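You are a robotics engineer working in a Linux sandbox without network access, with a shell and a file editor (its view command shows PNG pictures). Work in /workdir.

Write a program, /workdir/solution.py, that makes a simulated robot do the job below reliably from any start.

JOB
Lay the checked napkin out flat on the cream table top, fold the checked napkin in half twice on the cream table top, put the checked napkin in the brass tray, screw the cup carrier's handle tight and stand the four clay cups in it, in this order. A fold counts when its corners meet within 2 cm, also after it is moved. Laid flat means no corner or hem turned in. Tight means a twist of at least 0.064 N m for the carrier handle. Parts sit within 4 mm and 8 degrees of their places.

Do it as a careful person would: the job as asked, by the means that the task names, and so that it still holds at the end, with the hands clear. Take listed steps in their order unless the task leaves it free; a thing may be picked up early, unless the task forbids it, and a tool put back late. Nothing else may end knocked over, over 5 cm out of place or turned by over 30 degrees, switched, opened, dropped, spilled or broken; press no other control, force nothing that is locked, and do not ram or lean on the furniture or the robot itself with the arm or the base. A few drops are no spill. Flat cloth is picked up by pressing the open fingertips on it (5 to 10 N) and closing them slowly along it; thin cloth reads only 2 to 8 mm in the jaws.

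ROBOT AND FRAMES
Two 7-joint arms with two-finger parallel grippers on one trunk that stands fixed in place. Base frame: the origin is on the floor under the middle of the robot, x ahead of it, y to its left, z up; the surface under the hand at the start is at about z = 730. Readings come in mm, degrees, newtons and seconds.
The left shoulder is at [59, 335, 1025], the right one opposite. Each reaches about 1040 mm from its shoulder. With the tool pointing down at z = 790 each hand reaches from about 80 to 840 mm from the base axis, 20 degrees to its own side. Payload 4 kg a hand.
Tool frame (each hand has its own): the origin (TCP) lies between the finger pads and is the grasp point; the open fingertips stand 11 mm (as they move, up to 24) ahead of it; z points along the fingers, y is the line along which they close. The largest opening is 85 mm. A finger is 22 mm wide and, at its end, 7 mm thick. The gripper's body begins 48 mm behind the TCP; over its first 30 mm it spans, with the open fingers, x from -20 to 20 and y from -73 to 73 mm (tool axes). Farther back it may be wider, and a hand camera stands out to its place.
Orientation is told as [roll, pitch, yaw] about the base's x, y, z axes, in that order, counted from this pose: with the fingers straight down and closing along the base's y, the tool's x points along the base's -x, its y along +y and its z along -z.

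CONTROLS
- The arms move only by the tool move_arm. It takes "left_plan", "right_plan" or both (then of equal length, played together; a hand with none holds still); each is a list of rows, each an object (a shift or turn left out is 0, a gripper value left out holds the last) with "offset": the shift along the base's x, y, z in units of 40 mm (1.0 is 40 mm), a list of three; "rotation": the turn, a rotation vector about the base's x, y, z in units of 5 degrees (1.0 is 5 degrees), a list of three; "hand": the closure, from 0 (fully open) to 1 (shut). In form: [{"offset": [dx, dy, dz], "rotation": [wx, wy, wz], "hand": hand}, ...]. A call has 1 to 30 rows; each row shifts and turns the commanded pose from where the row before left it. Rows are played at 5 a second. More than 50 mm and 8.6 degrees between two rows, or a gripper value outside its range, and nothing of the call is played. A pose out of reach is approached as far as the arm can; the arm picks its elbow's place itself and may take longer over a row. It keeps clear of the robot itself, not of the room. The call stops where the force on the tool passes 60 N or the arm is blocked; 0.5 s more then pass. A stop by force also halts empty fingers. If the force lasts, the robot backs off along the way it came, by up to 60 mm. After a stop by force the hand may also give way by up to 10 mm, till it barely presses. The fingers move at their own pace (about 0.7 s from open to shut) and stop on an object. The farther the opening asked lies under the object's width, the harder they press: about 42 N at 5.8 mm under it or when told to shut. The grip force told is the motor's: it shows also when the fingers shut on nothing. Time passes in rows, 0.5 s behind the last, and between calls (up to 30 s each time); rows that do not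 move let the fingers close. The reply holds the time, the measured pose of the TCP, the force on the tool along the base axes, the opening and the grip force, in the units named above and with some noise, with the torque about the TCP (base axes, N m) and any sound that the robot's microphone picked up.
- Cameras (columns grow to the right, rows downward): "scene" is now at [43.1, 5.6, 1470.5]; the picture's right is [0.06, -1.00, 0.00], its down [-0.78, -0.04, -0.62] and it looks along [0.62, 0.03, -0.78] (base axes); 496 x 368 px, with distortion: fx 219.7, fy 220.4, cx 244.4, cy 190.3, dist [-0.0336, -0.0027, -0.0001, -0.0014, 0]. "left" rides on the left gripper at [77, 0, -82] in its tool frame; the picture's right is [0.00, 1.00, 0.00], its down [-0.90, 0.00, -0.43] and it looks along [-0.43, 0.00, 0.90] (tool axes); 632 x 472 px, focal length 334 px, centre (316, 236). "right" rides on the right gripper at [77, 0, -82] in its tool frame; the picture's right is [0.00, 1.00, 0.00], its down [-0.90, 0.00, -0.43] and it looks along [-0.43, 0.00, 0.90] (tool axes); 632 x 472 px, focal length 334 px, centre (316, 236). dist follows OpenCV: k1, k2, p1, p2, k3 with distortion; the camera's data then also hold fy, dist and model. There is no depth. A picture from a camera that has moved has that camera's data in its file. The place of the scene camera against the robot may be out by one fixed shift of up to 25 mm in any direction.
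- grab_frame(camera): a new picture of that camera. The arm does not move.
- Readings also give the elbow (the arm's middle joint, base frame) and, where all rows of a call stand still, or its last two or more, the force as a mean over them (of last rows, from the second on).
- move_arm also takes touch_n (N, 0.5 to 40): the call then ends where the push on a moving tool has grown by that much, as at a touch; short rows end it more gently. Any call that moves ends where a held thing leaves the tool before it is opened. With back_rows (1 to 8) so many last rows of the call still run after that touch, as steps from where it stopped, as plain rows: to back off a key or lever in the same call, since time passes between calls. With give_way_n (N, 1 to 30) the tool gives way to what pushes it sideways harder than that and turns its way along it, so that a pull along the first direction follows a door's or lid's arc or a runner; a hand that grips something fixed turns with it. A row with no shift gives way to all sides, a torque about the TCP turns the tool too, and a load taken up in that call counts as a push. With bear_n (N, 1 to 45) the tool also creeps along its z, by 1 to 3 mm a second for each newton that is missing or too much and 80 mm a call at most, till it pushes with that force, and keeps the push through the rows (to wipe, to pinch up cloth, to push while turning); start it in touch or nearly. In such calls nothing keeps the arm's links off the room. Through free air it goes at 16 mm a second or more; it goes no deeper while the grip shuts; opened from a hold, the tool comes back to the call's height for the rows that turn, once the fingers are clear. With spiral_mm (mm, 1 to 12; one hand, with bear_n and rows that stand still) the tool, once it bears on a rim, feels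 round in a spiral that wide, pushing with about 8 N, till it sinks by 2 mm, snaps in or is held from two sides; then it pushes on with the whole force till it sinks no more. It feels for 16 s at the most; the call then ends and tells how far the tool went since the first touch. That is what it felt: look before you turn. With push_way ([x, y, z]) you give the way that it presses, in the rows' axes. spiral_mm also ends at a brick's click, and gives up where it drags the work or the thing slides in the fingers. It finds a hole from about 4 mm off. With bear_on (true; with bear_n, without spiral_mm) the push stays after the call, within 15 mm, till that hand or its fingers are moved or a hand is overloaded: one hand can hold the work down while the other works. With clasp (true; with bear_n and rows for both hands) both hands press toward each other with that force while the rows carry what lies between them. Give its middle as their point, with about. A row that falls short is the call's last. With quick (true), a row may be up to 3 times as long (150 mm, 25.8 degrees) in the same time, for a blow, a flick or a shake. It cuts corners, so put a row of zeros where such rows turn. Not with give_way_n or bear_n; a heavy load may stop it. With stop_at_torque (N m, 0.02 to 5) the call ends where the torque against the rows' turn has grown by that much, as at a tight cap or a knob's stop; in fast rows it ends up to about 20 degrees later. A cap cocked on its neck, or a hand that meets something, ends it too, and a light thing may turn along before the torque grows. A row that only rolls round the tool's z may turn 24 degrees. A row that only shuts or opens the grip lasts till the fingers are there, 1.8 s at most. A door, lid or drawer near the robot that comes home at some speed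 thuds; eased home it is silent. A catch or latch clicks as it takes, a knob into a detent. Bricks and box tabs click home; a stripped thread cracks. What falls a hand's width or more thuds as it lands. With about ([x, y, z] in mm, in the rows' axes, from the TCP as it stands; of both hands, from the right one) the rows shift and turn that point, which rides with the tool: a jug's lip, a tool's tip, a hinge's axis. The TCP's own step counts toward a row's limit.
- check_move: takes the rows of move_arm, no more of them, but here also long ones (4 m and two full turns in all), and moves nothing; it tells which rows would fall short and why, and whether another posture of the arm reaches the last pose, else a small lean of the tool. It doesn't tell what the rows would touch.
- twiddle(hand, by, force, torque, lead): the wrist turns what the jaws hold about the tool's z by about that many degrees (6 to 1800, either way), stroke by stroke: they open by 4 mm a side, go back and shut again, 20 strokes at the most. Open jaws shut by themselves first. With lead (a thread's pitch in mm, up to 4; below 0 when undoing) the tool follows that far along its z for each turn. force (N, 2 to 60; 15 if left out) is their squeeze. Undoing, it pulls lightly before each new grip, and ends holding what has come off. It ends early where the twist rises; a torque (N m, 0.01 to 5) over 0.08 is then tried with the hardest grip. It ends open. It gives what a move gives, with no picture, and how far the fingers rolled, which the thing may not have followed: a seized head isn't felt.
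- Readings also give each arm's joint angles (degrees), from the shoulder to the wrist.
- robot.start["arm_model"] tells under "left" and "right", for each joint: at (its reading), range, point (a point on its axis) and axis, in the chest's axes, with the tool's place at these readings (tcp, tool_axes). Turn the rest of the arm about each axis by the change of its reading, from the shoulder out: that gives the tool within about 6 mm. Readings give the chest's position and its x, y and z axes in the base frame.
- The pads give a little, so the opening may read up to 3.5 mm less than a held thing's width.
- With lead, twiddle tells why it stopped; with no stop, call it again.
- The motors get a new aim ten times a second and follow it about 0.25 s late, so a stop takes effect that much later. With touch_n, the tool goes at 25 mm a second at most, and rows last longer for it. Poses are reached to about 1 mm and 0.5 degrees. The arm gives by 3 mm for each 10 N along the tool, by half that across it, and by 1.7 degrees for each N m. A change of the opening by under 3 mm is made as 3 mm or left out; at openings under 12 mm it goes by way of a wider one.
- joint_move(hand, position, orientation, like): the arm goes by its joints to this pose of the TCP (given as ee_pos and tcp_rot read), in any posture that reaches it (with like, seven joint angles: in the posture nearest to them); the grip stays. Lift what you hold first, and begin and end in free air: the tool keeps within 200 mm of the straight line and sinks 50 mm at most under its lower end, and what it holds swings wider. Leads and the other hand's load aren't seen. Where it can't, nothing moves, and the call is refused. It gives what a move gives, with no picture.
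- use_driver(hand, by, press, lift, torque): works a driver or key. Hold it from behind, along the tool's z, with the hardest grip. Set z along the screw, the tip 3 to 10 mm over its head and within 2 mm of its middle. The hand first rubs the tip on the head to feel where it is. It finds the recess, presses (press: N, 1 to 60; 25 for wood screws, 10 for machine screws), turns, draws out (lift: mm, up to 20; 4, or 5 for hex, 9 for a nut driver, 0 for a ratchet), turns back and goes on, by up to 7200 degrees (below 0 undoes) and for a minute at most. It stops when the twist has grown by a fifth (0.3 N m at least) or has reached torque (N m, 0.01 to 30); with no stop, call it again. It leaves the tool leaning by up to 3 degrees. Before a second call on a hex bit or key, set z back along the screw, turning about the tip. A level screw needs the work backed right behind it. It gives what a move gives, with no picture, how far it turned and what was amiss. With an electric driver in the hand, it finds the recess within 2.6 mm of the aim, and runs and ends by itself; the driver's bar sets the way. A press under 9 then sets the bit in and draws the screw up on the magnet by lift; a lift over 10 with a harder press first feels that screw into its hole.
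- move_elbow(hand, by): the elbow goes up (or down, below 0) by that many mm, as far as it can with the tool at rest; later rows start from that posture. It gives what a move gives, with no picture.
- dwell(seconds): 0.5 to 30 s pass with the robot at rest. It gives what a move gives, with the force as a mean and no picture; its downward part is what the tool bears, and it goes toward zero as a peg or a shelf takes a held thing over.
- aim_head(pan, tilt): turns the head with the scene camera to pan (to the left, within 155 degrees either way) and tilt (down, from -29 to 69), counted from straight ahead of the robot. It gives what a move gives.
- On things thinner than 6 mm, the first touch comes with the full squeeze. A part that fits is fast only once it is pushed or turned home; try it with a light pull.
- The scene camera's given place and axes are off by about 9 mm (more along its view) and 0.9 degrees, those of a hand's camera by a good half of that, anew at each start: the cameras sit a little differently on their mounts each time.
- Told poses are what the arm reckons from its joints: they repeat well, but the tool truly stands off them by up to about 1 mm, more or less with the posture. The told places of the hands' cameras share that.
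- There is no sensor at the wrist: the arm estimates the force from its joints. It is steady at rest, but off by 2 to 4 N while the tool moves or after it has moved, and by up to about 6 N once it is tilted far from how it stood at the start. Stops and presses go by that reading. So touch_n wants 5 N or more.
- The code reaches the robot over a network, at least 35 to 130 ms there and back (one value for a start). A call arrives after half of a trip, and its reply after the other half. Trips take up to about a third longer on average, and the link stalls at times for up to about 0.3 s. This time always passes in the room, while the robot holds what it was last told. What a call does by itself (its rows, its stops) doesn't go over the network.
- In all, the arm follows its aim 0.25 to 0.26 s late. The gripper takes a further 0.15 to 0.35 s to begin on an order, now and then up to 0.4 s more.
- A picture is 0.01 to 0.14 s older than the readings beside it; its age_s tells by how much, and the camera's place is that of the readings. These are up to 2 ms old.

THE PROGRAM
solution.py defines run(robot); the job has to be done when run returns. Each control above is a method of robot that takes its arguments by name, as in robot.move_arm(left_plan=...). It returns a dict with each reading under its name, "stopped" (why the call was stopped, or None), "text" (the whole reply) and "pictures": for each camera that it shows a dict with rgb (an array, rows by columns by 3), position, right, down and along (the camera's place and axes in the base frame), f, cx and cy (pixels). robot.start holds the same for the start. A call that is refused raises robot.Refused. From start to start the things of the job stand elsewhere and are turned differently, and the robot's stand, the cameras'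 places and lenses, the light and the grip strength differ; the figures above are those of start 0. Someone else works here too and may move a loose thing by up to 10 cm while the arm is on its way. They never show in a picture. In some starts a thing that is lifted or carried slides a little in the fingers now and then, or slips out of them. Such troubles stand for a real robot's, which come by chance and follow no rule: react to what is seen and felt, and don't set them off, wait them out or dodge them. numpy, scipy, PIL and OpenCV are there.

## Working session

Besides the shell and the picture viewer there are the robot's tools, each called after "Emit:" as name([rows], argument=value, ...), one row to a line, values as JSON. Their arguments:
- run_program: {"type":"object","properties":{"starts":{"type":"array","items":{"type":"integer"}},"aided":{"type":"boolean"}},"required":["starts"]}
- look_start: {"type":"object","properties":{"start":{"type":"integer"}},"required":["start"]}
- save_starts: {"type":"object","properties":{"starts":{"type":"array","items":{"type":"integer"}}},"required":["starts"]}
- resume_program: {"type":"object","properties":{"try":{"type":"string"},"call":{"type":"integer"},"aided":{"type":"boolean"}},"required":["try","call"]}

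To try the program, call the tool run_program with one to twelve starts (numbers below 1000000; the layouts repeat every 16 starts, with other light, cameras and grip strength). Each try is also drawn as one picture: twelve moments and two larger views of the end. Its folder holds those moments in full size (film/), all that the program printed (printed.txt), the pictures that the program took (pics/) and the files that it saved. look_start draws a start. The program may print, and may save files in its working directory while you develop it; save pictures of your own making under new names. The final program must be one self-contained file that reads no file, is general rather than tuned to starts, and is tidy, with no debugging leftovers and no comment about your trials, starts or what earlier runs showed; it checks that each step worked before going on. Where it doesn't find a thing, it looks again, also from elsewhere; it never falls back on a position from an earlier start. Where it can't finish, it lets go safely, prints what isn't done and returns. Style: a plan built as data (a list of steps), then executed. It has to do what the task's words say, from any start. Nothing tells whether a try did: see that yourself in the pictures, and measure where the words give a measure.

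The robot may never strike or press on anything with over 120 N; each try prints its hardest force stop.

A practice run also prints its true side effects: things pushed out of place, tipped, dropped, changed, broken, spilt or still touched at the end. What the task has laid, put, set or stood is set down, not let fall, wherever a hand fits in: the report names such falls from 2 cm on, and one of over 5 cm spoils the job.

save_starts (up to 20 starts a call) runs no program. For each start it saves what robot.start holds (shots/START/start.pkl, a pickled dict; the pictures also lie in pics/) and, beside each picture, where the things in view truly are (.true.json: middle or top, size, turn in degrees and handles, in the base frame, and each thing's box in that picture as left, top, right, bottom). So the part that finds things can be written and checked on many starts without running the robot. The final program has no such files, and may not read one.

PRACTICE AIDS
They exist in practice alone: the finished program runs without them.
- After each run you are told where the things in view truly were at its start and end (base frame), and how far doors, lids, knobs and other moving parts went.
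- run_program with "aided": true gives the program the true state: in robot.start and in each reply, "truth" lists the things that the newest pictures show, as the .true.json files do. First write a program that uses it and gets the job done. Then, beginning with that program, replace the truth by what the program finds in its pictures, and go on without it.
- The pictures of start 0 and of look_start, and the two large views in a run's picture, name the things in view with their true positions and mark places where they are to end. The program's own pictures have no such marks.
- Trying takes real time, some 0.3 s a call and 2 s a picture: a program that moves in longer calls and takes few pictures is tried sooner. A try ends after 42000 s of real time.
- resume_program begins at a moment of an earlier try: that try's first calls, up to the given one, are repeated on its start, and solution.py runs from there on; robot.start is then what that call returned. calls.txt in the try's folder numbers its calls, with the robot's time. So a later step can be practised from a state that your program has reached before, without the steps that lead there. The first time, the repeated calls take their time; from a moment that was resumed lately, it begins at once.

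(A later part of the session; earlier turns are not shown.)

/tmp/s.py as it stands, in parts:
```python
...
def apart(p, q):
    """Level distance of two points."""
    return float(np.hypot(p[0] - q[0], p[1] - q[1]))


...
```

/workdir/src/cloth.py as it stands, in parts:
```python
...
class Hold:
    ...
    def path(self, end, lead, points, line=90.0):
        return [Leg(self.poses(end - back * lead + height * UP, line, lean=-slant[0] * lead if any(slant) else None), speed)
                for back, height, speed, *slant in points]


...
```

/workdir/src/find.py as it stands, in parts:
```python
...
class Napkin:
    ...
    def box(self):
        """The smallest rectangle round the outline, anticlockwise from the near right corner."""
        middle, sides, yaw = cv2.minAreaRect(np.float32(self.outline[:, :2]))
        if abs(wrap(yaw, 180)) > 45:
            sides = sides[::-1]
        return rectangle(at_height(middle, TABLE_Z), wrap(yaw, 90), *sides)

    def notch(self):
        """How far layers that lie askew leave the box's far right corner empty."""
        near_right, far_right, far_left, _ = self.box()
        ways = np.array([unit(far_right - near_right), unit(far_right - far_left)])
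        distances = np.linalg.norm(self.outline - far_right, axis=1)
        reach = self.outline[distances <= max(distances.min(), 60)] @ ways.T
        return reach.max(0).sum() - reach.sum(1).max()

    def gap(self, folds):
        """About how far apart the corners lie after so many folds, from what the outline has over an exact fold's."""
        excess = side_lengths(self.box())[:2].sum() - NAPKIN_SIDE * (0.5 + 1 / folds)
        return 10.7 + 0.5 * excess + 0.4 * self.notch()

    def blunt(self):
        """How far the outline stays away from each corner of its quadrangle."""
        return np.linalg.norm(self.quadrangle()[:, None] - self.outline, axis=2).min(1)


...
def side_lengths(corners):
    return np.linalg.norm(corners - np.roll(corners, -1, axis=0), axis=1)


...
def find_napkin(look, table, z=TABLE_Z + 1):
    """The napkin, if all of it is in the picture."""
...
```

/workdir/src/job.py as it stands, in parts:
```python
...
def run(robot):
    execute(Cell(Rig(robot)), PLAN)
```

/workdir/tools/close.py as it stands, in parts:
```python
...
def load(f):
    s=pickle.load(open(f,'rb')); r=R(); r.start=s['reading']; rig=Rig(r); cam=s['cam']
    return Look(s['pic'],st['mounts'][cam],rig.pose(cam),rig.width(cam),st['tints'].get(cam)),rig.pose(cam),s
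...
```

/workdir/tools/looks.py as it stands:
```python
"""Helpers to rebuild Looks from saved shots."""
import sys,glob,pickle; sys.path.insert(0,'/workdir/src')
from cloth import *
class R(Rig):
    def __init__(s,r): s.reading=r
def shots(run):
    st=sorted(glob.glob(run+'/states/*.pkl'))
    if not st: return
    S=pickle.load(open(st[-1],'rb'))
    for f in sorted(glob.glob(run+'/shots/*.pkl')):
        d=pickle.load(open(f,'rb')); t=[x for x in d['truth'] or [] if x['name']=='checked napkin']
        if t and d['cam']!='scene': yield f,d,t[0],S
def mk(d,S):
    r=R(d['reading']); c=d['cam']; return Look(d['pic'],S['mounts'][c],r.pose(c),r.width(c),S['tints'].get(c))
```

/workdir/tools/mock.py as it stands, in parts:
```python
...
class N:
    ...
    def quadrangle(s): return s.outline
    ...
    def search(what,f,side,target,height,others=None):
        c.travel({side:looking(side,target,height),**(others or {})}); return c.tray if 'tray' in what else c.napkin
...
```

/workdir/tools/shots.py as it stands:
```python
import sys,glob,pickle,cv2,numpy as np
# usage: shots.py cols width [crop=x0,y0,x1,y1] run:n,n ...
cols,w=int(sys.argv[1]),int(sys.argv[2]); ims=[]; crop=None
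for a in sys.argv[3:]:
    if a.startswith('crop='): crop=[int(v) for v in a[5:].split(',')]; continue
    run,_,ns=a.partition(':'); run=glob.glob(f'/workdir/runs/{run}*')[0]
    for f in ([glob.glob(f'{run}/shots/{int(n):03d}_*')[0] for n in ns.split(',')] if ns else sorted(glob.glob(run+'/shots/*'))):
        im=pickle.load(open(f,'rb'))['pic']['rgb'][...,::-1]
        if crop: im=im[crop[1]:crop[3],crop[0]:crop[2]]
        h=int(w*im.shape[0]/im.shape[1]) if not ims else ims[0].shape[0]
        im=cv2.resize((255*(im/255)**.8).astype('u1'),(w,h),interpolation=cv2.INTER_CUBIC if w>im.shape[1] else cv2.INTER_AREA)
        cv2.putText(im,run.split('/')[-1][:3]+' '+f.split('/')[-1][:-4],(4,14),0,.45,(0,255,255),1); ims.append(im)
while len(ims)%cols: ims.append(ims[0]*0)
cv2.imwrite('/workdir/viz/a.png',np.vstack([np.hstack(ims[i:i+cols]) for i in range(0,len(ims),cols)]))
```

Emit:
run_program(starts=[900,901,902,903,904,905,906,907,908,909,910,911], aided=true)

```text
start 900: the program ran to its end; ended at 199 s after 97 calls; force stops 0; side effects: none; picture: runs/093_start900/film.png
truly, at the start (base frame, mm): checked napkin middle [550.0, -5.0, 747.0], its own corners [[629.0, 82.0, 731.0], [522.0, 26.0, 731.0], [497.0, -113.0, 731.0], [602.0, -39.0, 743.0]], 17% lying open; cream table top top [620.0, 10.0, 730.0], turned -90.0 degrees; tea tray top [518.0, -330.0, 734.0], turned -90.0 degrees; cup carrier middle [406.0, 249.0, 753.0], turned -96.0 degrees; clay tea cup middle [560.0, 427.0, 762.0], turned -86.0 degrees; clay tea cup middle [587.0, 197.0, 762.0], turned 124.0 degrees; clay tea cup middle [575.0, 323.0, 762.0], turned -77.0 degrees; clay tea cup middle [670.0, 391.0, 762.0], turned 106.0 degrees; carrier handle middle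 [683.0, 272.0, 793.0], turned -74.0 degrees; brass tray middle [518.0, -330.0, 741.0], turned -90.0 degrees; carrier leaflet middle [819.0, 250.0, 863.0], turned -90.0 degrees
truly, at the end (base frame, mm): checked napkin middle [524.0, -117.0, 731.0], its own corners [[684.0, 55.0, 734.0], [354.0, 45.0, 740.0], [364.0, -288.0, 736.0], [689.0, -278.0, 731.0]], 96% lying open; cream table top top [620.0, 10.0, 730.0], turned -90.0 degrees; tea tray top [812.0, -336.0, 734.0], turned -90.0 degrees; cup carrier middle [406.0, 249.0, 753.0], turned -96.0 degrees; clay tea cup middle [560.0, 427.0, 762.0], turned -86.0 degrees; clay tea cup middle [587.0, 197.0, 762.0], turned 124.0 degrees; clay tea cup middle [575.0, 323.0, 762.0], turned -77.0 degrees; clay tea cup middle [670.0, 391.0, 762.0], turned 106.0 degrees; carrier handle middle [683.0, 272.0, 793.0], turned -74.0 degrees; carrier leaflet middle [819.0, 250.0, 863.0], turned -90.0 degrees
truly, parts that move: microwave turntable turns from 0 (shut) to 90 (open) degrees: 0 at the start, 0 to 0 on the way, 0 at the end; microwave door turns from 0 (shut) to 100 (open) degrees: 0 at the start, 0 to 0 on the way, 0 at the end

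start 901: the program ran to its end; ended at 212 s after 110 calls; force stops 0; side effects: none; picture: runs/093_start901/film.png
truly, at the start (base frame, mm): checked napkin middle [591.0, 26.0, 743.0], its own corners [[674.0, 103.0, 731.0], [572.0, 64.0, 730.0], [510.0, -72.0, 731.0], [663.0, 1.0, 731.0]], 19% lying open; cream table top top [670.0, 10.0, 730.0], turned -90.0 degrees; tea tray top [553.0, -305.0, 734.0], turned -97.0 degrees; cup carrier middle [472.0, 278.0, 753.0], turned -4.0 degrees; clay tea cup middle [576.0, 436.0, 762.0], turned -90.0 degrees; clay tea cup middle [611.0, 355.0, 762.0], turned -97.0 degrees; clay tea cup middle [716.0, 370.0, 762.0], turned 75.0 degrees; clay tea cup middle [613.0, 161.0, 762.0], turned 115.0 degrees; carrier handle middle [733.0, 250.0, 793.0], turned -86.0 degrees; brass tray middle [553.0, -305.0, 741.0], turned -97.0 degrees; carrier leaflet middle [872.0, 225.0, 863.0], turned -90.0 degrees
truly, at the end (base frame, mm): checked napkin middle [547.0, -77.0, 731.0], its own corners [[707.0, 95.0, 739.0], [374.0, 79.0, 733.0], [385.0, -250.0, 734.0], [719.0, -239.0, 732.0]], 99% lying open; cream table top top [670.0, 10.0, 730.0], turned -90.0 degrees; tea tray top [864.0, -336.0, 734.0], turned -90.0 degrees; cup carrier middle [472.0, 278.0, 753.0], turned -4.0 degrees; clay tea cup middle [576.0, 436.0, 762.0], turned -90.0 degrees; clay tea cup middle [611.0, 355.0, 762.0], turned -97.0 degrees; clay tea cup middle [716.0, 370.0, 762.0], turned 75.0 degrees; clay tea cup middle [613.0, 161.0, 762.0], turned 115.0 degrees; carrier handle middle [733.0, 250.0, 793.0], turned -86.0 degrees; carrier leaflet middle [872.0, 225.0, 863.0], turned -90.0 degrees
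truly, parts that move: microwave turntable turns from 0 (shut) to 90 (open) degrees: 0 at the start, 0 to 0 on the way, 0 at the end; microwave door turns from 0 (shut) to 100 (open) degrees: 0 at the start, 0 to 0 on the way, 0 at the end

start 902: the program ran to its end; ended at 274 s after 133 calls; force stops 0; side effects: none; picture: runs/093_start902/film.png
truly, at the start (base frame, mm): checked napkin middle [600.0, 60.0, 744.0], its own corners [[685.0, 146.0, 731.0], [582.0, 100.0, 731.0], [510.0, -40.0, 731.0], [644.0, 30.0, 733.0]], 17% lying open; cream table top top [620.0, 60.0, 730.0], turned -90.0 degrees; tea tray top [544.0, -261.0, 734.0], turned -93.0 degrees; cup carrier middle [456.0, 259.0, 753.0], turned -174.0 degrees; clay tea cup middle [533.0, 439.0, 762.0], turned -114.0 degrees; clay tea cup middle [642.0, 255.0, 762.0], turned -108.0 degrees; clay tea cup middle [371.0, 427.0, 762.0], turned 178.0 degrees; clay tea cup middle [659.0, 364.0, 762.0], turned -91.0 degrees; carrier handle middle [588.0, 349.0, 793.0], turned -87.0 degrees; brass tray middle [544.0, -261.0, 741.0], turned -93.0 degrees; carrier leaflet middle [812.0, 274.0, 863.0], turned -87.0 degrees
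truly, at the end (base frame, mm): checked napkin middle [514.0, -72.0, 731.0], its own corners [[680.0, 95.0, 737.0], [352.0, 95.0, 737.0], [346.0, -239.0, 735.0], [681.0, -239.0, 731.0]], 98% lying open; cream table top top [620.0, 60.0, 730.0], turned -90.0 degrees; tea tray top [811.0, -286.0, 734.0], turned -90.0 degrees; cup carrier middle [456.0, 259.0, 753.0], turned -174.0 degrees; clay tea cup middle [533.0, 439.0, 762.0], turned -114.0 degrees; clay tea cup middle [642.0, 255.0, 762.0], turned -108.0 degrees; clay tea cup middle [371.0, 427.0, 762.0], turned 178.0 degrees; clay tea cup middle [659.0, 364.0, 762.0], turned -91.0 degrees; carrier handle middle [588.0, 349.0, 793.0], turned -87.0 degrees; carrier leaflet middle [812.0, 274.0, 863.0], turned -87.0 degrees
truly, parts that move: microwave door turns from 0 (shut) to 100 (open) degrees: 0 at the start, 0 to 0 on the way, 0 at the end; microwave turntable turns from 0 (shut) to 90 (open) degrees: 0 at the start, 0 to 0 on the way, 0 at the end

start 903: the program ran to its end; ended at 411 s after 178 calls; force stops 0; side effects: none; picture: runs/093_start903/film.png
truly, at the start (base frame, mm): checked napkin middle [562.0, 74.0, 745.0], its own corners [[593.0, 188.0, 731.0], [521.0, 92.0, 730.0], [551.0, -58.0, 731.0], [628.0, 104.0, 731.0]], 20% lying open; cream table top top [570.0, 60.0, 730.0], turned -90.0 degrees; tea tray top [485.0, -260.0, 734.0], turned -94.0 degrees; cup carrier middle [359.0, 347.0, 753.0], turned -115.0 degrees; clay tea cup middle [578.0, 462.0, 762.0], turned 7.0 degrees; clay tea cup middle [513.0, 384.0, 762.0], turned -90.0 degrees; clay tea cup middle [532.0, 265.0, 762.0], turned -126.0 degrees; clay tea cup middle [452.0, 502.0, 762.0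], turned 1.0 degrees; carrier handle middle [610.0, 270.0, 793.0], turned -100.0 degrees; brass tray middle [485.0, -260.0, 741.0], turned -94.0 degrees; carrier leaflet middle [758.0, 295.0, 863.0], turned -95.0 degrees
truly, at the end (base frame, mm): checked napkin middle [394.0, -50.0, 738.0], its own corners [[403.0, -209.0, 733.0], [420.0, 96.0, 738.0], [410.0, 112.0, 735.0], [435.0, -211.0, 731.0]], 30% lying open; cream table top top [570.0, 60.0, 730.0], turned -90.0 degrees; tea tray top [759.0, -286.0, 734.0], turned -90.0 degrees; cup carrier middle [359.0, 347.0, 753.0], turned -115.0 degrees; clay tea cup middle [578.0, 462.0, 762.0], turned 7.0 degrees; clay tea cup middle [513.0, 384.0, 762.0], turned -90.0 degrees; clay tea cup middle [532.0, 265.0, 762.0], turned -126.0 degrees; clay tea cup middle [452.0, 502.0, 762.0], turned 1.0 degrees; carrier handle middle [610.0, 270.0, 793.0], turned -100.0 degrees; carrier leaflet middle [758.0, 295.0, 863.0], turned -95.0 degrees
truly, parts that move: microwave door turns from 0 (shut) to 100 (open) degrees: 0 at the start, 0 to 0 on the way, 0 at the end; microwave turntable turns from 0 (shut) to 90 (open) degrees: 0 at the start, 0 to 0 on the way, 0 at the end

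start 904: the program ran to its end; ended at 404 s after 176 calls; force stops 0; side effects: none; picture: runs/093_start904/film.png
truly, at the start (base frame, mm): checked napkin middle [649.0, 125.0, 745.0], its own corners [[698.0, 231.0, 731.0], [612.0, 155.0, 731.0], [624.0, -7.0, 731.0], [697.0, 106.0, 730.0]], 17% lying open; cream table top top [620.0, 110.0, 730.0], turned -90.0 degrees; tea tray top [592.0, -179.0, 734.0], turned -87.0 degrees; cup carrier middle [416.0, 447.0, 753.0], turned 73.0 degrees; clay tea cup middle [661.0, 404.0, 762.0], turned -86.0 degrees; clay tea cup middle [561.0, 418.0, 762.0], turned -88.0 degrees; clay tea cup middle [645.0, 257.0, 762.0], turned 23.0 degrees; clay tea cup middle [659.0, 512.0, 762.0], turned 65.0 degrees; carrier handle middle [574.0, 346.0, 793.0], turned -110.0 degrees; carrier leaflet middle [818.0, 340.0, 863.0], turned -91.0 degrees; brass tray middle [592.0, -179.0, 741.0], turned -87.0 degrees
truly, at the end (base frame, mm): checked napkin middle [487.0, -12.0, 732.0], its own corners [[653.0, -179.0, 731.0], [652.0, 153.0, 731.0], [324.0, 152.0, 731.0], [320.0, -174.0, 733.0]], 95% lying open; cream table top top [620.0, 110.0, 730.0], turned -90.0 degrees; tea tray top [813.0, -235.0, 734.0], turned -90.0 degrees; cup carrier middle [416.0, 447.0, 753.0], turned 73.0 degrees; clay tea cup middle [661.0, 404.0, 762.0], turned -86.0 degrees; clay tea cup middle [561.0, 418.0, 762.0], turned -88.0 degrees; clay tea cup middle [645.0, 257.0, 762.0], turned 23.0 degrees; clay tea cup middle [659.0, 512.0, 762.0], turned 65.0 degrees; carrier handle middle [574.0, 346.0, 793.0], turned -110.0 degrees; carrier leaflet middle [818.0, 340.0, 863.0], turned -91.0 degrees
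truly, parts that move: microwave door turns from 0 (shut) to 100 (open) degrees: 0 at the start, 0 to 0 on the way, 0 at the end

start 905: the program ran to its end; ended at 450 s after 203 calls; force stops 0; side effects: none; picture: runs/093_start905/film.png
truly, at the start (base frame, mm): checked napkin middle [563.0, -7.0, 747.0], its own corners [[653.0, 74.0, 731.0], [541.0, 18.0, 731.0], [473.0, -99.0, 731.0], [600.0, -28.0, 743.0]], 17% lying open; cream table top top [620.0, 10.0, 730.0], turned -90.0 degrees; tea tray top [584.0, -310.0, 734.0], turned -92.0 degrees; cup carrier middle [439.0, 369.0, 753.0], turned 89.0 degrees; clay tea cup middle [656.0, 198.0, 762.0], turned 112.0 degrees; clay tea cup middle [397.0, 129.0, 762.0], turned -122.0 degrees; clay tea cup middle [622.0, 421.0, 762.0], turned -34.0 degrees; clay tea cup middle [596.0, 301.0, 762.0], turned -21.0 degrees; carrier handle middle [561.0, 209.0, 793.0], turned -86.0 degrees; carrier leaflet middle [819.0, 250.0, 863.0], turned -90.0 degrees; brass tray middle [584.0, -310.0, 741.0], turned -92.0 degrees
truly, at the end (base frame, mm): checked napkin middle [632.0, -108.0, 734.0], its own corners [[709.0, -193.0, 746.0], [708.0, -183.0, 736.0], [711.0, -189.0, 739.0], [716.0, -182.0, 744.0]], 25% lying open; cream table top top [620.0, 10.0, 730.0], turned -90.0 degrees; tea tray top [813.0, -335.0, 734.0], turned -90.0 degrees; cup carrier middle [439.0, 369.0, 753.0], turned 89.0 degrees; clay tea cup middle [656.0, 198.0, 762.0], turned 112.0 degrees; clay tea cup middle [397.0, 129.0, 762.0], turned -122.0 degrees; clay tea cup middle [622.0, 421.0, 762.0], turned -34.0 degrees; clay tea cup middle [596.0, 301.0, 762.0], turned -21.0 degrees; carrier handle middle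 [561.0, 209.0, 793.0], turned -86.0 degrees; brass tray middle [813.0, -335.0, 741.0], turned -90.0 degrees; carrier leaflet middle [819.0, 250.0, 863.0], turned -90.0 degrees
truly, parts that move: microwave turntable turns from 0 (shut) to 90 (open) degrees: 0 at the start, 0 to 0 on the way, 0 at the end; microwave door turns from 0 (shut) to 100 (open) degrees: 0 at the start, 0 to 0 on the way, 0 at the end

start 906: the program ran to its end; ended at 441 s after 219 calls; force stops 0; side effects: none; picture: runs/093_start906/film.png
truly, at the start (base frame, mm): checked napkin middle [714.0, 108.0, 747.0], its own corners [[762.0, 208.0, 731.0], [676.0, 130.0, 731.0], [692.0, -19.0, 731.0], [771.0, 94.0, 731.0]], 17% lying open; cream table top top [720.0, 110.0, 730.0], turned -90.0 degrees; tea tray top [674.0, -184.0, 734.0], turned -95.0 degrees; cup carrier middle [520.0, 447.0, 753.0], turned -84.0 degrees; clay tea cup middle [667.0, 460.0, 762.0], turned -32.0 degrees; clay tea cup middle [638.0, 277.0, 762.0], turned 129.0 degrees; clay tea cup middle [691.0, 544.0, 762.0], turned 3.0 degrees; clay tea cup middle [769.0, 431.0, 762.0], turned -90.0 degrees; carrier handle middle [686.0, 376.0, 793.0], turned -61.0 degrees; brass tray middle [674.0, -184.0, 741.0], turned -95.0 degrees
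truly, at the end (base frame, mm): checked napkin middle [712.0, -8.0, 735.0], its own corners [[796.0, -91.0, 736.0], [795.0, -82.0, 734.0], [786.0, -93.0, 732.0], [798.0, -90.0, 741.0]], 25% lying open; cream table top top [720.0, 110.0, 730.0], turned -90.0 degrees; tea tray top [911.0, -234.0, 734.0], turned -90.0 degrees; cup carrier middle [520.0, 447.0, 753.0], turned -84.0 degrees; clay tea cup middle [667.0, 460.0, 762.0], turned -32.0 degrees; clay tea cup middle [638.0, 277.0, 762.0], turned 129.0 degrees; clay tea cup middle [691.0, 544.0, 762.0], turned 3.0 degrees; clay tea cup middle [769.0, 431.0, 762.0], turned -90.0 degrees; carrier handle middle [686.0, 376.0, 793.0], turned -61.0 degrees; brass tray middle [911.0, -234.0, 741.0], turned -90.0 degrees; carrier leaflet middle [920.0, 338.0, 863.0], turned -88.0 degrees
truly, parts that move: microwave door turns from 0 (shut) to 100 (open) degrees: 0 at the start, 0 to 0 on the way, 0 at the end; microwave turntable turns from 0 (shut) to 90 (open) degrees: 0 at the start, 0 to 0 on the way, 0 at the end

start 907: the program ran to its end; ended at 355 s after 177 calls; force stops 0; side effects: none; picture: runs/093_start907/film.png
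truly, at the start (base frame, mm): checked napkin middle [575.0, -41.0, 747.0], its own corners [[631.0, 60.0, 732.0], [563.0, 3.0, 731.0], [529.0, -154.0, 731.0], [625.0, -52.0, 730.0]], 16% lying open; cream table top top [670.0, 10.0, 730.0], turned -90.0 degrees; tea tray top [586.0, -285.0, 734.0], turned -94.0 degrees; cup carrier middle [461.0, 318.0, 753.0], turned -93.0 degrees; clay tea cup middle [603.0, 367.0, 762.0], turned -19.0 degrees; clay tea cup middle [527.0, 126.0, 762.0], turned 125.0 degrees; clay tea cup middle [691.0, 411.0, 762.0], turned -93.0 degrees; clay tea cup middle [608.0, 238.0, 762.0], turned -110.0 degrees; carrier handle middle [692.0, 230.0, 793.0], turned -94.0 degrees; carrier leaflet middle [874.0, 260.0, 863.0], turned -91.0 degrees; brass tray middle [586.0, -285.0, 741.0], turned -94.0 degrees
truly, at the end (base frame, mm): checked napkin middle [660.0, -106.0, 734.0], its own corners [[740.0, -189.0, 740.0], [735.0, -188.0, 731.0], [744.0, -183.0, 731.0], [745.0, -182.0, 738.0]], 25% lying open; cream table top top [670.0, 10.0, 730.0], turned -90.0 degrees; tea tray top [860.0, -338.0, 734.0], turned -90.0 degrees; cup carrier middle [461.0, 318.0, 753.0], turned -93.0 degrees; clay tea cup middle [603.0, 367.0, 762.0], turned -19.0 degrees; clay tea cup middle [527.0, 126.0, 762.0], turned 125.0 degrees; clay tea cup middle [691.0, 411.0, 762.0], turned -93.0 degrees; clay tea cup middle [608.0, 238.0, 762.0], turned -110.0 degrees; carrier handle middle [692.0, 230.0, 793.0], turned -94.0 degrees; brass tray middle [860.0, -338.0, 741.0], turned -90.0 degrees; carrier leaflet middle [874.0, 260.0, 863.0], turned -91.0 degrees
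truly, parts that move: microwave turntable turns from 0 (shut) to 90 (open) degrees: 0 at the start, 0 to 0 on the way, 0 at the end; microwave door turns from 0 (shut) to 100 (open) degrees: 0 at the start, 0 to 0 on the way, 0 at the end

start 908: the program ran to its end; ended at 423 s after 201 calls; force stops 0; side effects: none; picture: runs/093_start908/film.png
truly, at the start (base frame, mm): checked napkin middle [635.0, -46.0, 745.0], its own corners [[686.0, 45.0, 739.0], [601.0, -22.0, 730.0], [592.0, -165.0, 731.0], [683.0, -87.0, 731.0]], 18% lying open; cream table top top [670.0, 10.0, 730.0], turned -90.0 degrees; tea tray top [530.0, -292.0, 734.0], turned -93.0 degrees; cup carrier middle [454.0, 344.0, 753.0], turned -88.0 degrees; clay tea cup middle [598.0, 387.0, 762.0], turned -34.0 degrees; clay tea cup middle [491.0, 127.0, 762.0], turned 82.0 degrees; clay tea cup middle [702.0, 420.0, 762.0], turned -94.0 degrees; clay tea cup middle [696.0, 313.0, 762.0], turned -77.0 degrees; carrier handle middle [625.0, 265.0, 793.0], turned -101.0 degrees; brass tray middle [530.0, -292.0, 741.0], turned -93.0 degrees; carrier leaflet middle [855.0, 209.0, 863.0], turned -87.0 degrees
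truly, at the end (base frame, mm): checked napkin middle [571.0, -92.0, 731.0], its own corners [[415.0, 74.0, 732.0], [400.0, -252.0, 731.0], [730.0, -263.0, 734.0], [733.0, 72.0, 731.0]], 95% lying open; cream table top top [670.0, 10.0, 730.0], turned -90.0 degrees; tea tray top [861.0, -337.0, 734.0], turned -90.0 degrees; cup carrier middle [454.0, 344.0, 753.0], turned -88.0 degrees; clay tea cup middle [598.0, 387.0, 762.0], turned -34.0 degrees; clay tea cup middle [491.0, 127.0, 762.0], turned 82.0 degrees; clay tea cup middle [702.0, 420.0, 762.0], turned -94.0 degrees; clay tea cup middle [696.0, 313.0, 762.0], turned -77.0 degrees; carrier handle middle [625.0, 265.0, 793.0], turned -101.0 degrees; carrier leaflet middle [855.0, 209.0, 863.0], turned -87.0 degrees
truly, parts that move: microwave turntable turns from 0 (shut) to 90 (open) degrees: 0 at the start, 0 to 0 on the way, 0 at the end; microwave door turns from 0 (shut) to 100 (open) degrees: 0 at the start, 0 to 0 on the way, 0 at the end

start 909: the program ran to its end; ended at 471 s after 214 calls; force stops 0; side effects: none; picture: runs/093_start909/film.png
truly, at the start (base frame, mm): checked napkin middle [630.0, -26.0, 745.0], its own corners [[655.0, 87.0, 731.0], [609.0, -13.0, 731.0], [612.0, -164.0, 731.0], [681.0, -33.0, 733.0]], 17% lying open; cream table top top [670.0, 10.0, 730.0], turned -90.0 degrees; tea tray top [526.0, -305.0, 734.0], turned -96.0 degrees; cup carrier middle [438.0, 324.0, 753.0], turned 120.0 degrees; clay tea cup middle [603.0, 351.0, 762.0], turned -76.0 degrees; clay tea cup middle [633.0, 266.0, 762.0], turned -173.0 degrees; clay tea cup middle [690.0, 412.0, 762.0], turned 100.0 degrees; clay tea cup middle [633.0, 162.0, 762.0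], turned -141.0 degrees; carrier handle middle [712.0, 255.0, 793.0], turned -69.0 degrees; brass tray middle [526.0, -305.0, 741.0], turned -96.0 degrees
truly, at the end (base frame, mm): checked napkin middle [660.0, -106.0, 735.0], its own corners [[734.0, -189.0, 734.0], [743.0, -177.0, 738.0], [745.0, -177.0, 740.0], [737.0, -191.0, 750.0]], 25% lying open; cream table top top [670.0, 10.0, 730.0], turned -90.0 degrees; tea tray top [864.0, -332.0, 734.0], turned -90.0 degrees; cup carrier middle [438.0, 324.0, 753.0], turned 120.0 degrees; clay tea cup middle [603.0, 351.0, 762.0], turned -76.0 degrees; clay tea cup middle [633.0, 266.0, 762.0], turned -173.0 degrees; clay tea cup middle [690.0, 412.0, 762.0], turned 100.0 degrees; clay tea cup middle [703.0, 182.0, 762.0], turned -111.0 degrees; carrier handle middle [712.0, 255.0, 793.0], turned -69.0 degrees; brass tray middle [864.0, -332.0, 741.0], turned -90.0 degrees; carrier leaflet middle [869.0, 240.0, 863.0], turned -89.0 degrees
truly, parts that move: microwave door turns from 0 (shut) to 100 (open) degrees: 0 at the start, 0 to 0 on the way, 0 at the end

start 910: the program ran to its end; ended at 441 s after 188 calls; force stops 0; side effects: none; picture: runs/093_start910/film.png
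truly, at the start (base frame, mm): checked napkin middle [690.0, 58.0, 742.0], its own corners [[718.0, 171.0, 732.0], [648.0, 79.0, 730.0], [696.0, -72.0, 751.0], [766.0, 63.0, 731.0]], 18% lying open; cream table top top [720.0, 110.0, 730.0], turned -90.0 degrees; tea tray top [598.0, -199.0, 734.0], turned -88.0 degrees; cup carrier middle [528.0, 393.0, 753.0], turned 71.0 degrees; clay tea cup middle [678.0, 523.0, 762.0], turned -89.0 degrees; clay tea cup middle [740.0, 287.0, 762.0], turned 80.0 degrees; clay tea cup middle [762.0, 541.0, 762.0], turned -91.0 degrees; clay tea cup middle [728.0, 426.0, 762.0], turned -177.0 degrees; carrier handle middle [659.0, 287.0, 793.0], turned -89.0 degrees; brass tray middle [598.0, -199.0, 741.0], turned -88.0 degrees
truly, at the end (base frame, mm): checked napkin middle [609.0, -5.0, 733.0], its own corners [[772.0, -173.0, 731.0], [447.0, -168.0, 735.0], [449.0, 162.0, 737.0], [777.0, 152.0, 732.0]], 94% lying open; cream table top top [720.0, 110.0, 730.0], turned -90.0 degrees; tea tray top [909.0, -236.0, 734.0], turned -90.0 degrees; cup carrier middle [528.0, 393.0, 753.0], turned 71.0 degrees; clay tea cup middle [678.0, 523.0, 762.0], turned -89.0 degrees; clay tea cup middle [740.0, 287.0, 762.0], turned 80.0 degrees; clay tea cup middle [762.0, 541.0, 762.0], turned -91.0 degrees; clay tea cup middle [728.0, 426.0, 762.0], turned -177.0 degrees; carrier handle middle [659.0, 287.0, 793.0], turned -89.0 degrees; carrier leaflet middle [919.0, 350.0, 863.0], turned -90.0 degrees
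truly, parts that move: microwave door turns from 0 (shut) to 100 (open) degrees: 0 at the start, 0 to 0 on the way, 0 at the end; microwave turntable turns from 0 (shut) to 90 (open) degrees: 0 at the start, 0 to 0 on the way, 0 at the end

start 911: the program ran to its end; ended at 453 s after 199 calls; force stops 0; side effects: none; picture: runs/093_start911/film.png
truly, at the start (base frame, mm): checked napkin middle [682.0, 38.0, 747.0], its own corners [[744.0, 132.0, 733.0], [653.0, 67.0, 730.0], [629.0, -72.0, 731.0], [755.0, 23.0, 730.0]], 18% lying open; cream table top top [670.0, 60.0, 730.0], turned -90.0 degrees; tea tray top [623.0, -257.0, 734.0], turned -98.0 degrees; cup carrier middle [445.0, 386.0, 753.0], turned -5.0 degrees; clay tea cup middle [617.0, 466.0, 762.0], turned 12.0 degrees; clay tea cup middle [615.0, 366.0, 762.0], turned -51.0 degrees; clay tea cup middle [715.0, 497.0, 762.0], turned -43.0 degrees; clay tea cup middle [598.0, 252.0, 762.0], turned 58.0 degrees; carrier handle middle [704.0, 325.0, 793.0], turned -96.0 degrees; brass tray middle [623.0, -257.0, 741.0], turned -98.0 degrees; carrier leaflet middle [871.0, 286.0, 863.0], turned -90.0 degrees
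truly, at the end (base frame, mm): checked napkin middle [557.0, -52.0, 732.0], its own corners [[716.0, -227.0, 735.0], [385.0, -210.0, 734.0], [401.0, 120.0, 737.0], [732.0, 105.0, 733.0]], 98% lying open; cream table top top [670.0, 60.0, 730.0], turned -90.0 degrees; tea tray top [861.0, -283.0, 734.0], turned -90.0 degrees; cup carrier middle [445.0, 386.0, 753.0], turned -5.0 degrees; clay tea cup middle [617.0, 466.0, 762.0], turned 12.0 degrees; clay tea cup middle [615.0, 366.0, 762.0], turned -51.0 degrees; clay tea cup middle [715.0, 497.0, 762.0], turned -43.0 degrees; clay tea cup middle [598.0, 252.0, 762.0], turned 58.0 degrees; carrier handle middle [704.0, 325.0, 793.0], turned -96.0 degrees; carrier leaflet middle [871.0, 286.0, 863.0], turned -90.0 degrees
truly, parts that move: microwave door turns from 0 (shut) to 100 (open) degrees: 0 at the start, 0 to 0 on the way, 0 at the end; microwave turntable turns from 0 (shut) to 90 (open) degrees: 0 at the start, 0 to 0 on the way, 0 at the end
```

```bash
cd /workdir; cat > tools/seq.py <<'E'
import glob,re,sys
for r in sorted(glob.glob(f'/workdir/runs/{sys.argv[1]}*')):
    o=[]
    for l in open(r+'/log.txt'):
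        m=re.match(r'\[(\d+)\] nap ([\d.]+) s\[(.*?)\] b\[(.*?)\]',l)
        if m:
            b=list(map(int,m[4].split(','))); s=list(map(int,m[3].split(',')))
            x=f"{m[1]}:{m[2][1:]}"+(f"b{max(b)}" if float(m[2])>.85 and max(b)>8 else '')+(f"s{min(s)}" if float(m[2])>.85 and min(s)<316 else '')
            g=re.search(r'est ([\d.]+) \| GAP (\d+)',l)
            o.append(x+(f"(est{g[1]} GAP{g[2]})" if g else '(strip)' if 'top-bot' in l else ''))
        elif l.startswith('   laid'): o.append('A' if 'laid 1' in l else 'T')
        elif 'did' in l[:8]: o.append(l.split()[1].upper())
        elif ' done ' in l and l.split()[-1] not in('survey','park_tray'): o.append(f"<{l.split()[-1]} {re.search(r'rt=(.+?) ',l)[1]}>")
        elif l.startswith(('Taking','Could','Not done','dev','TROUBLE','Trace')) or 'SLIP' in l or 'SHORT' in l: o.append('{'+l.strip()[-60:]+'}')
    print(r[-3:],' '.join(o),'\n')
E
python3 tools/seq.py 093
```

```text
900 <loosen 71> 14:.17 A 26:.44 T 39:.90b9s307 {aking the napkin again: the jaws have not caught the napkin.} 49:.90s300 A 61:.93s315 69:.98 <lay_flat 3016> 79:.96b11 <<lambda> 3395> 81:.96b9 89:.97b10 97:.96 <lay_flat 3560> 

901 <loosen 63> 14:.18 A 27:.42 T 40:.94b9 48:.94b9 56:.95 64:.95 72:.98 <lay_flat 2523> 84:.96 <<lambda> 3095> 86:.96 94:.97 102:.97 110:.98 <lay_flat 3419> 

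902 <loosen 72> 16:.16 A 29:.40 T 42:.92b24 T 54:.94 62:.94 70:.95 78:.97 <lay_flat 2856> 88:.96b31 <<lambda> 3589> 98:.95b22 T 110:.94b11 117:.96 TURN_OUT 125:.97 133:.96 <lay_flat 3994> 

903 <loosen 65> 14:.19 A 27:.35 {aking the napkin again: the jaws have not caught the napkin.} 36:.34 T 49:.78 {aking the napkin again: the jaws have not caught the napkin.} 58:.76 A 70:.89b11s307 T 82:.95 90:.95 98:.97 <lay_flat 3764> 111:.48(strip) <fold_first 4006> 127:.25(est19.5 GAP20) { not fold the napkin in half again: its corners do not meet.} 130:.25(est18.6 GAP20) 136:.25(est18.2 GAP20) A OPEN_PACKET 156:.35(strip) T 168:.44(strip) {dev time limit} 

904 <loosen 70> 16:.17 T 29:.37 A 41:.81 T 53:.93b12 A 65:.95 73:.96 81:.98 <lay_flat 3435> 94:.48(strip) <fold_first 3721> 109:.26(est25.3 GAP26) { not fold the napkin in half again: its corners do not meet.} 112:.25(est23.7 GAP26) 118:.25(est23.5 GAP26) A OPEN_PACKET 137:.39 T 150:.84 A 163:.93b11 T {dev time limit} 

905 <loosen 64> 14:.16 A 27:.43 T 39:.94 47:.94 55:.94 63:.95 71:.95 79:.94 <lay_flat 2579> 92:.47(strip) <fold_first 3252> 111:.25(est16.4 GAP18) { not fold the napkin in half again: its corners do not meet.} 114:.24(est16.5 GAP18) 118:.24(est15.6 GAP18) A OPEN_PACKET 138:.92b35s306 T 150:.94b11 158:.95b9 166:.96 174:.97b9 <lay_flat 5531> 187:.48(strip) <fold_first 5864> {dev time limit} 

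906 <loosen 74> 16:.17 A 28:.39 T 39:.93 47:.96 55:.96 <lay_flat 1655> 67:.49(strip) <fold_first 2054> 83:.25(est17.8 GAP21) { not fold the napkin in half again: its corners do not meet.} 86:.25(est16.9 GAP21) 90:.25(est15.8 GAP21) A OPEN_PACKET 109:.92b28s310 {aking the napkin again: the jaws have not caught the napkin.} 119:.92b18s307 127:.93b25 TURN_OUT A 140:.85 T 151:.93 159:.94 167:.94 175:.95 183:.96 191:.97 <lay_flat 4969> 203:.48(strip) <fold_first 5239> 219:.25(est16.6 GAP15) <fold_second 5678> 

907 <loosen 69> 14:.15 A 27:.42 T 41:.93s315 51:.97 61:.97 <lay_flat 2109> 74:.47(strip) <fold_first 2699> 90:.24(est13.9 GAP17) { not fold the napkin in half again: its corners do not meet.} 93:.24(est14.5 GAP17) 97:.24(est14.8 GAP17) A OPEN_PACKET 116:.92b32s305 T 129:.96 139:.97 149:.97 <lay_flat 4475> 161:.48(strip) <fold_first 4765> 177:.25(est15.3 GAP14) <fold_second 5220> 

908 <loosen 74> 16:.17 A 29:.36 T 41:.94 49:.95 57:.96 <lay_flat 2439> 70:.47(strip) <fold_first 3060> 86:.25(est14.3 GAP14) { not fold the napkin in half again: its corners do not meet.} 89:.24(est13.7 GAP14) 93:.24(est12.4 GAP14) A OPEN_PACKET 113:.92b22s301 T 125:.95b18 135:.96b12 TURN_OUT T 147:.83 T 158:.87b15s297 A 169:.94 177:.94 185:.94s315 193:.94 {dev time limit} 

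909 <loosen 70> 14:.16 A 27:.40 T 40:.91s309 48:.96 56:.96 <lay_flat 2073> 69:.48(strip) <fold_first 2634> 85:.25(est14.1 GAP12) <fold_second 3459> 93:.25(est14.4 GAP12) 107:.25(est19.4 GAP17) {uld not put the napkin in the tray: its corners do not meet.} 110:.25(est20.6 GAP17) 112:.25(est20.5 GAP17) 124:.29 <loosen 4184> 134:.29 A 146:.57 T 158:.84 A 169:.93b10s315 177:.96 185:.96 <lay_flat 5532> 198:.46(strip) <fold_first 5873> {dev time limit} 

910 <loosen 66> 14:.18 A 27:.36 {aking the napkin again: the jaws have not caught the napkin.} 37:.36 T 50:.93 58:.97 <lay_flat 2340> 71:.49(strip) <fold_first 2924> {kin in half again: the jaws do not close on both its layers.} 86:.47(strip) 102:.25(est18.5 GAP18) <fold_second 4115> 110:.25(est17.9 GAP18) 125:.25(est14.3 GAP13) {uld not put the napkin in the tray: its corners do not meet.} 128:.25(est15.1 GAP13) 130:.25(est15.2 GAP13) 141:.21(strip) <loosen 5047> 151:.21(strip) A 163:.65 T 176:.91b18s299 A {dev time limit} 

911 <loosen 65> 14:.17 A 27:.42 T 40:.95 48:.95 56:.96 64:.98 <lay_flat 2220> 77:.49(strip) <fold_first 2860> 93:.25(est15.6 GAP15) <fold_second 3586> 101:.25(est15.7 GAP15) 115:.25(est17.3 GAP12) {uld not put the napkin in the tray: its corners do not meet.} 118:.25(est17.2 GAP12) 120:.25(est18.3 GAP12) 132:.26(strip) <loosen 4485> 144:.26(strip) A 156:.58 {aking the napkin again: the jaws have not caught the napkin.} 166:.60 T 179:.91b27s311 A 191:.96 {dev time limit} 
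```

```bash
cd /workdir; ls -l --time-style=full-iso runs/093_start9*/log.txt runs/093_start9*/film.png | awk '{print $7,$9}' | cut -c1-8,19- | sort | sed -n '1p;12p;13p;24p'; cat > /tmp/est.py <<'E'
import sys; sys.path.insert(0,'/workdir/tools')
from looks import *
import re,os
from itertools import combinations
from multiprocessing import Pool
def one(run):
    if not os.path.exists(run+'/state.pkl'): return []
    S=pickle.load(open(run+'/state.pkl','rb')); o=[]
    f=run+'/log.txt' if os.path.exists(run+'/log.txt') else run+'/printed.txt'; fresh=False
    for l in open(f):
        if ' held w' in l: fresh=True
        m=re.match(r'\[(\d+)\] nap ([\d.]+).*GAP',l)
        if m and fresh:
            fresh=False
            d=pickle.load(open(glob.glob(f'{run}/shots/{int(m[1]):03d}_*')[0],'rb')); look=mk(d,S); n=find_napkin(look,S['table'],732)
            k=np.array([t for t in d['truth'] if t['name']=='checked napkin'][0]['own_corners'])
            g=max(np.linalg.norm(a-b) for a,b in combinations(k,2)); g2=max(apart(a,b) for a,b in combinations(k,2))
            q=n.quadrangle(); b=side_lengths(n.box())[:2]; s=side_lengths(q)
            o.append((run[-3:]+':'+m[1],g,g2,n.gap(2),*b,n.notch(),*s,*n.blunt(),apart(q[0],q[2]),apart(q[1],q[3]),n.spread*100))
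    return o
if __name__=='__main__':
    R=sum(Pool(2).map(one,sorted(sum([glob.glob(f'/workdir/runs/{r}*') for r in('085','087','088','092','093')],[]))),[])
    pickle.dump(R,open('/tmp/est.pkl','wb'))
    print(' '.join(f"{r[3]:.1f}/{r[1]:.0f}({r[2]:.0f})" for r in sorted(R,key=lambda r:r[3])))
    X=np.array([r[1:] for r in R]); X=X[X[:,0]<30]; y=X[:,0]; names='est bx by notch s0 s1 s2 s3 b0 b1 b2 b3 d02 d13 area'.split(); F=X[:,2:]
    def loo(c):
        A=np.c_[np.ones(len(y)),F[:,c]]; H=A@np.linalg.pinv(A); return np.sqrt(np.mean(((y-H@y)/(1-np.diag(H)))**2)),np.linalg.lstsq(A,y,rcond=None)[0].round(2)
    print(len(y),'now',np.sqrt(np.mean((y-F[:,0])**2)),np.mean(y-F[:,0]))
    for k in(1,2,3):
        for e,c,w in sorted(((loo(list(c))[0],c,loo(list(c))[1]) for c in combinations(range(len(names)),k)),key=lambda t:t[0])[:3]: print(round(e,2),[names[i] for i in c],w)
E
python3 /tmp/est.py; python3 tools/shots.py 4 400 crop=120,10,520,310 093_start908:125,135,169,193 093_start906:109,119,127,140 093_start903:156,168 093_start905:79,174
```

```text
00:00:00 runs/093_start900/film.png
00:00:00 runs/093_start911/film.png
15:31:06 runs/093_start901/log.txt
16:19:33 runs/093_start909/log.txt
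13.3/17(13) 13.6/11(11) 13.9/15(10) 13.9/17(15) 14.1/12(9) 14.2/12(8) 14.3/14(14) 14.4/20(19) 14.6/16(11) 14.7/14(13) 14.8/17(16) 14.8/13(9) 14.9/15(10) 14.9/13(9) 15.1/11(9) 15.1/14(11) 15.3/14(12) 15.3/15(12) 15.4/13(7) 15.4/14(13) 15.6/15(15) 15.8/18(15) 15.8/12(10) 15.9/16(11) 16.4/18(18) 16.6/15(14) 17.4/20(20) 17.5/21(21) 17.8/21(21) 17.8/12(11) 17.9/19(18) 18.0/17(16) 18.3/19(18) 18.3/17(15) 18.4/17(17) 18.5/18(18) 18.5/20(18) 18.5/21(17) 18.7/22(22) 18.7/15(15) 19.1/19(16) 19.3/41(41) 19.3/17(17) 19.5/20(19) 20.1/27(27) 20.3/26(26) 20.7/20(20) 21.0/44(44) 22.7/21(21) 24.0/19(19) 25.3/26(26) 26.3/27(26) 26.4/22(22) 26.4/25(25) 27.9/27(27) 31.0/31(30) 31.3/47(47) 32.0/28(28) 33.7/40(40)
54 now 2.6892825526698236 -0.1708477886365925
2.74 ['est'] [1.85 0.89]
2.91 ['b1'] [13.82  0.87]
2.92 ['notch'] [12.08  0.78]
2.72 ['est', 'by'] [39.97  1.08 -0.24]
2.72 ['est', 'b0'] [1.99 0.85 0.43]
2.74 ['est', 'bx'] [-71.87   0.71   0.45]
2.65 ['bx', 'by', 's2'] [-183.55    1.35    0.38   -0.57]
2.67 ['est', 'bx', 's2'] [-42.76   0.57   0.71  -0.43]
2.7 ['bx', 's1', 's2'] [-190.82    1.41    0.33   -0.53]
```

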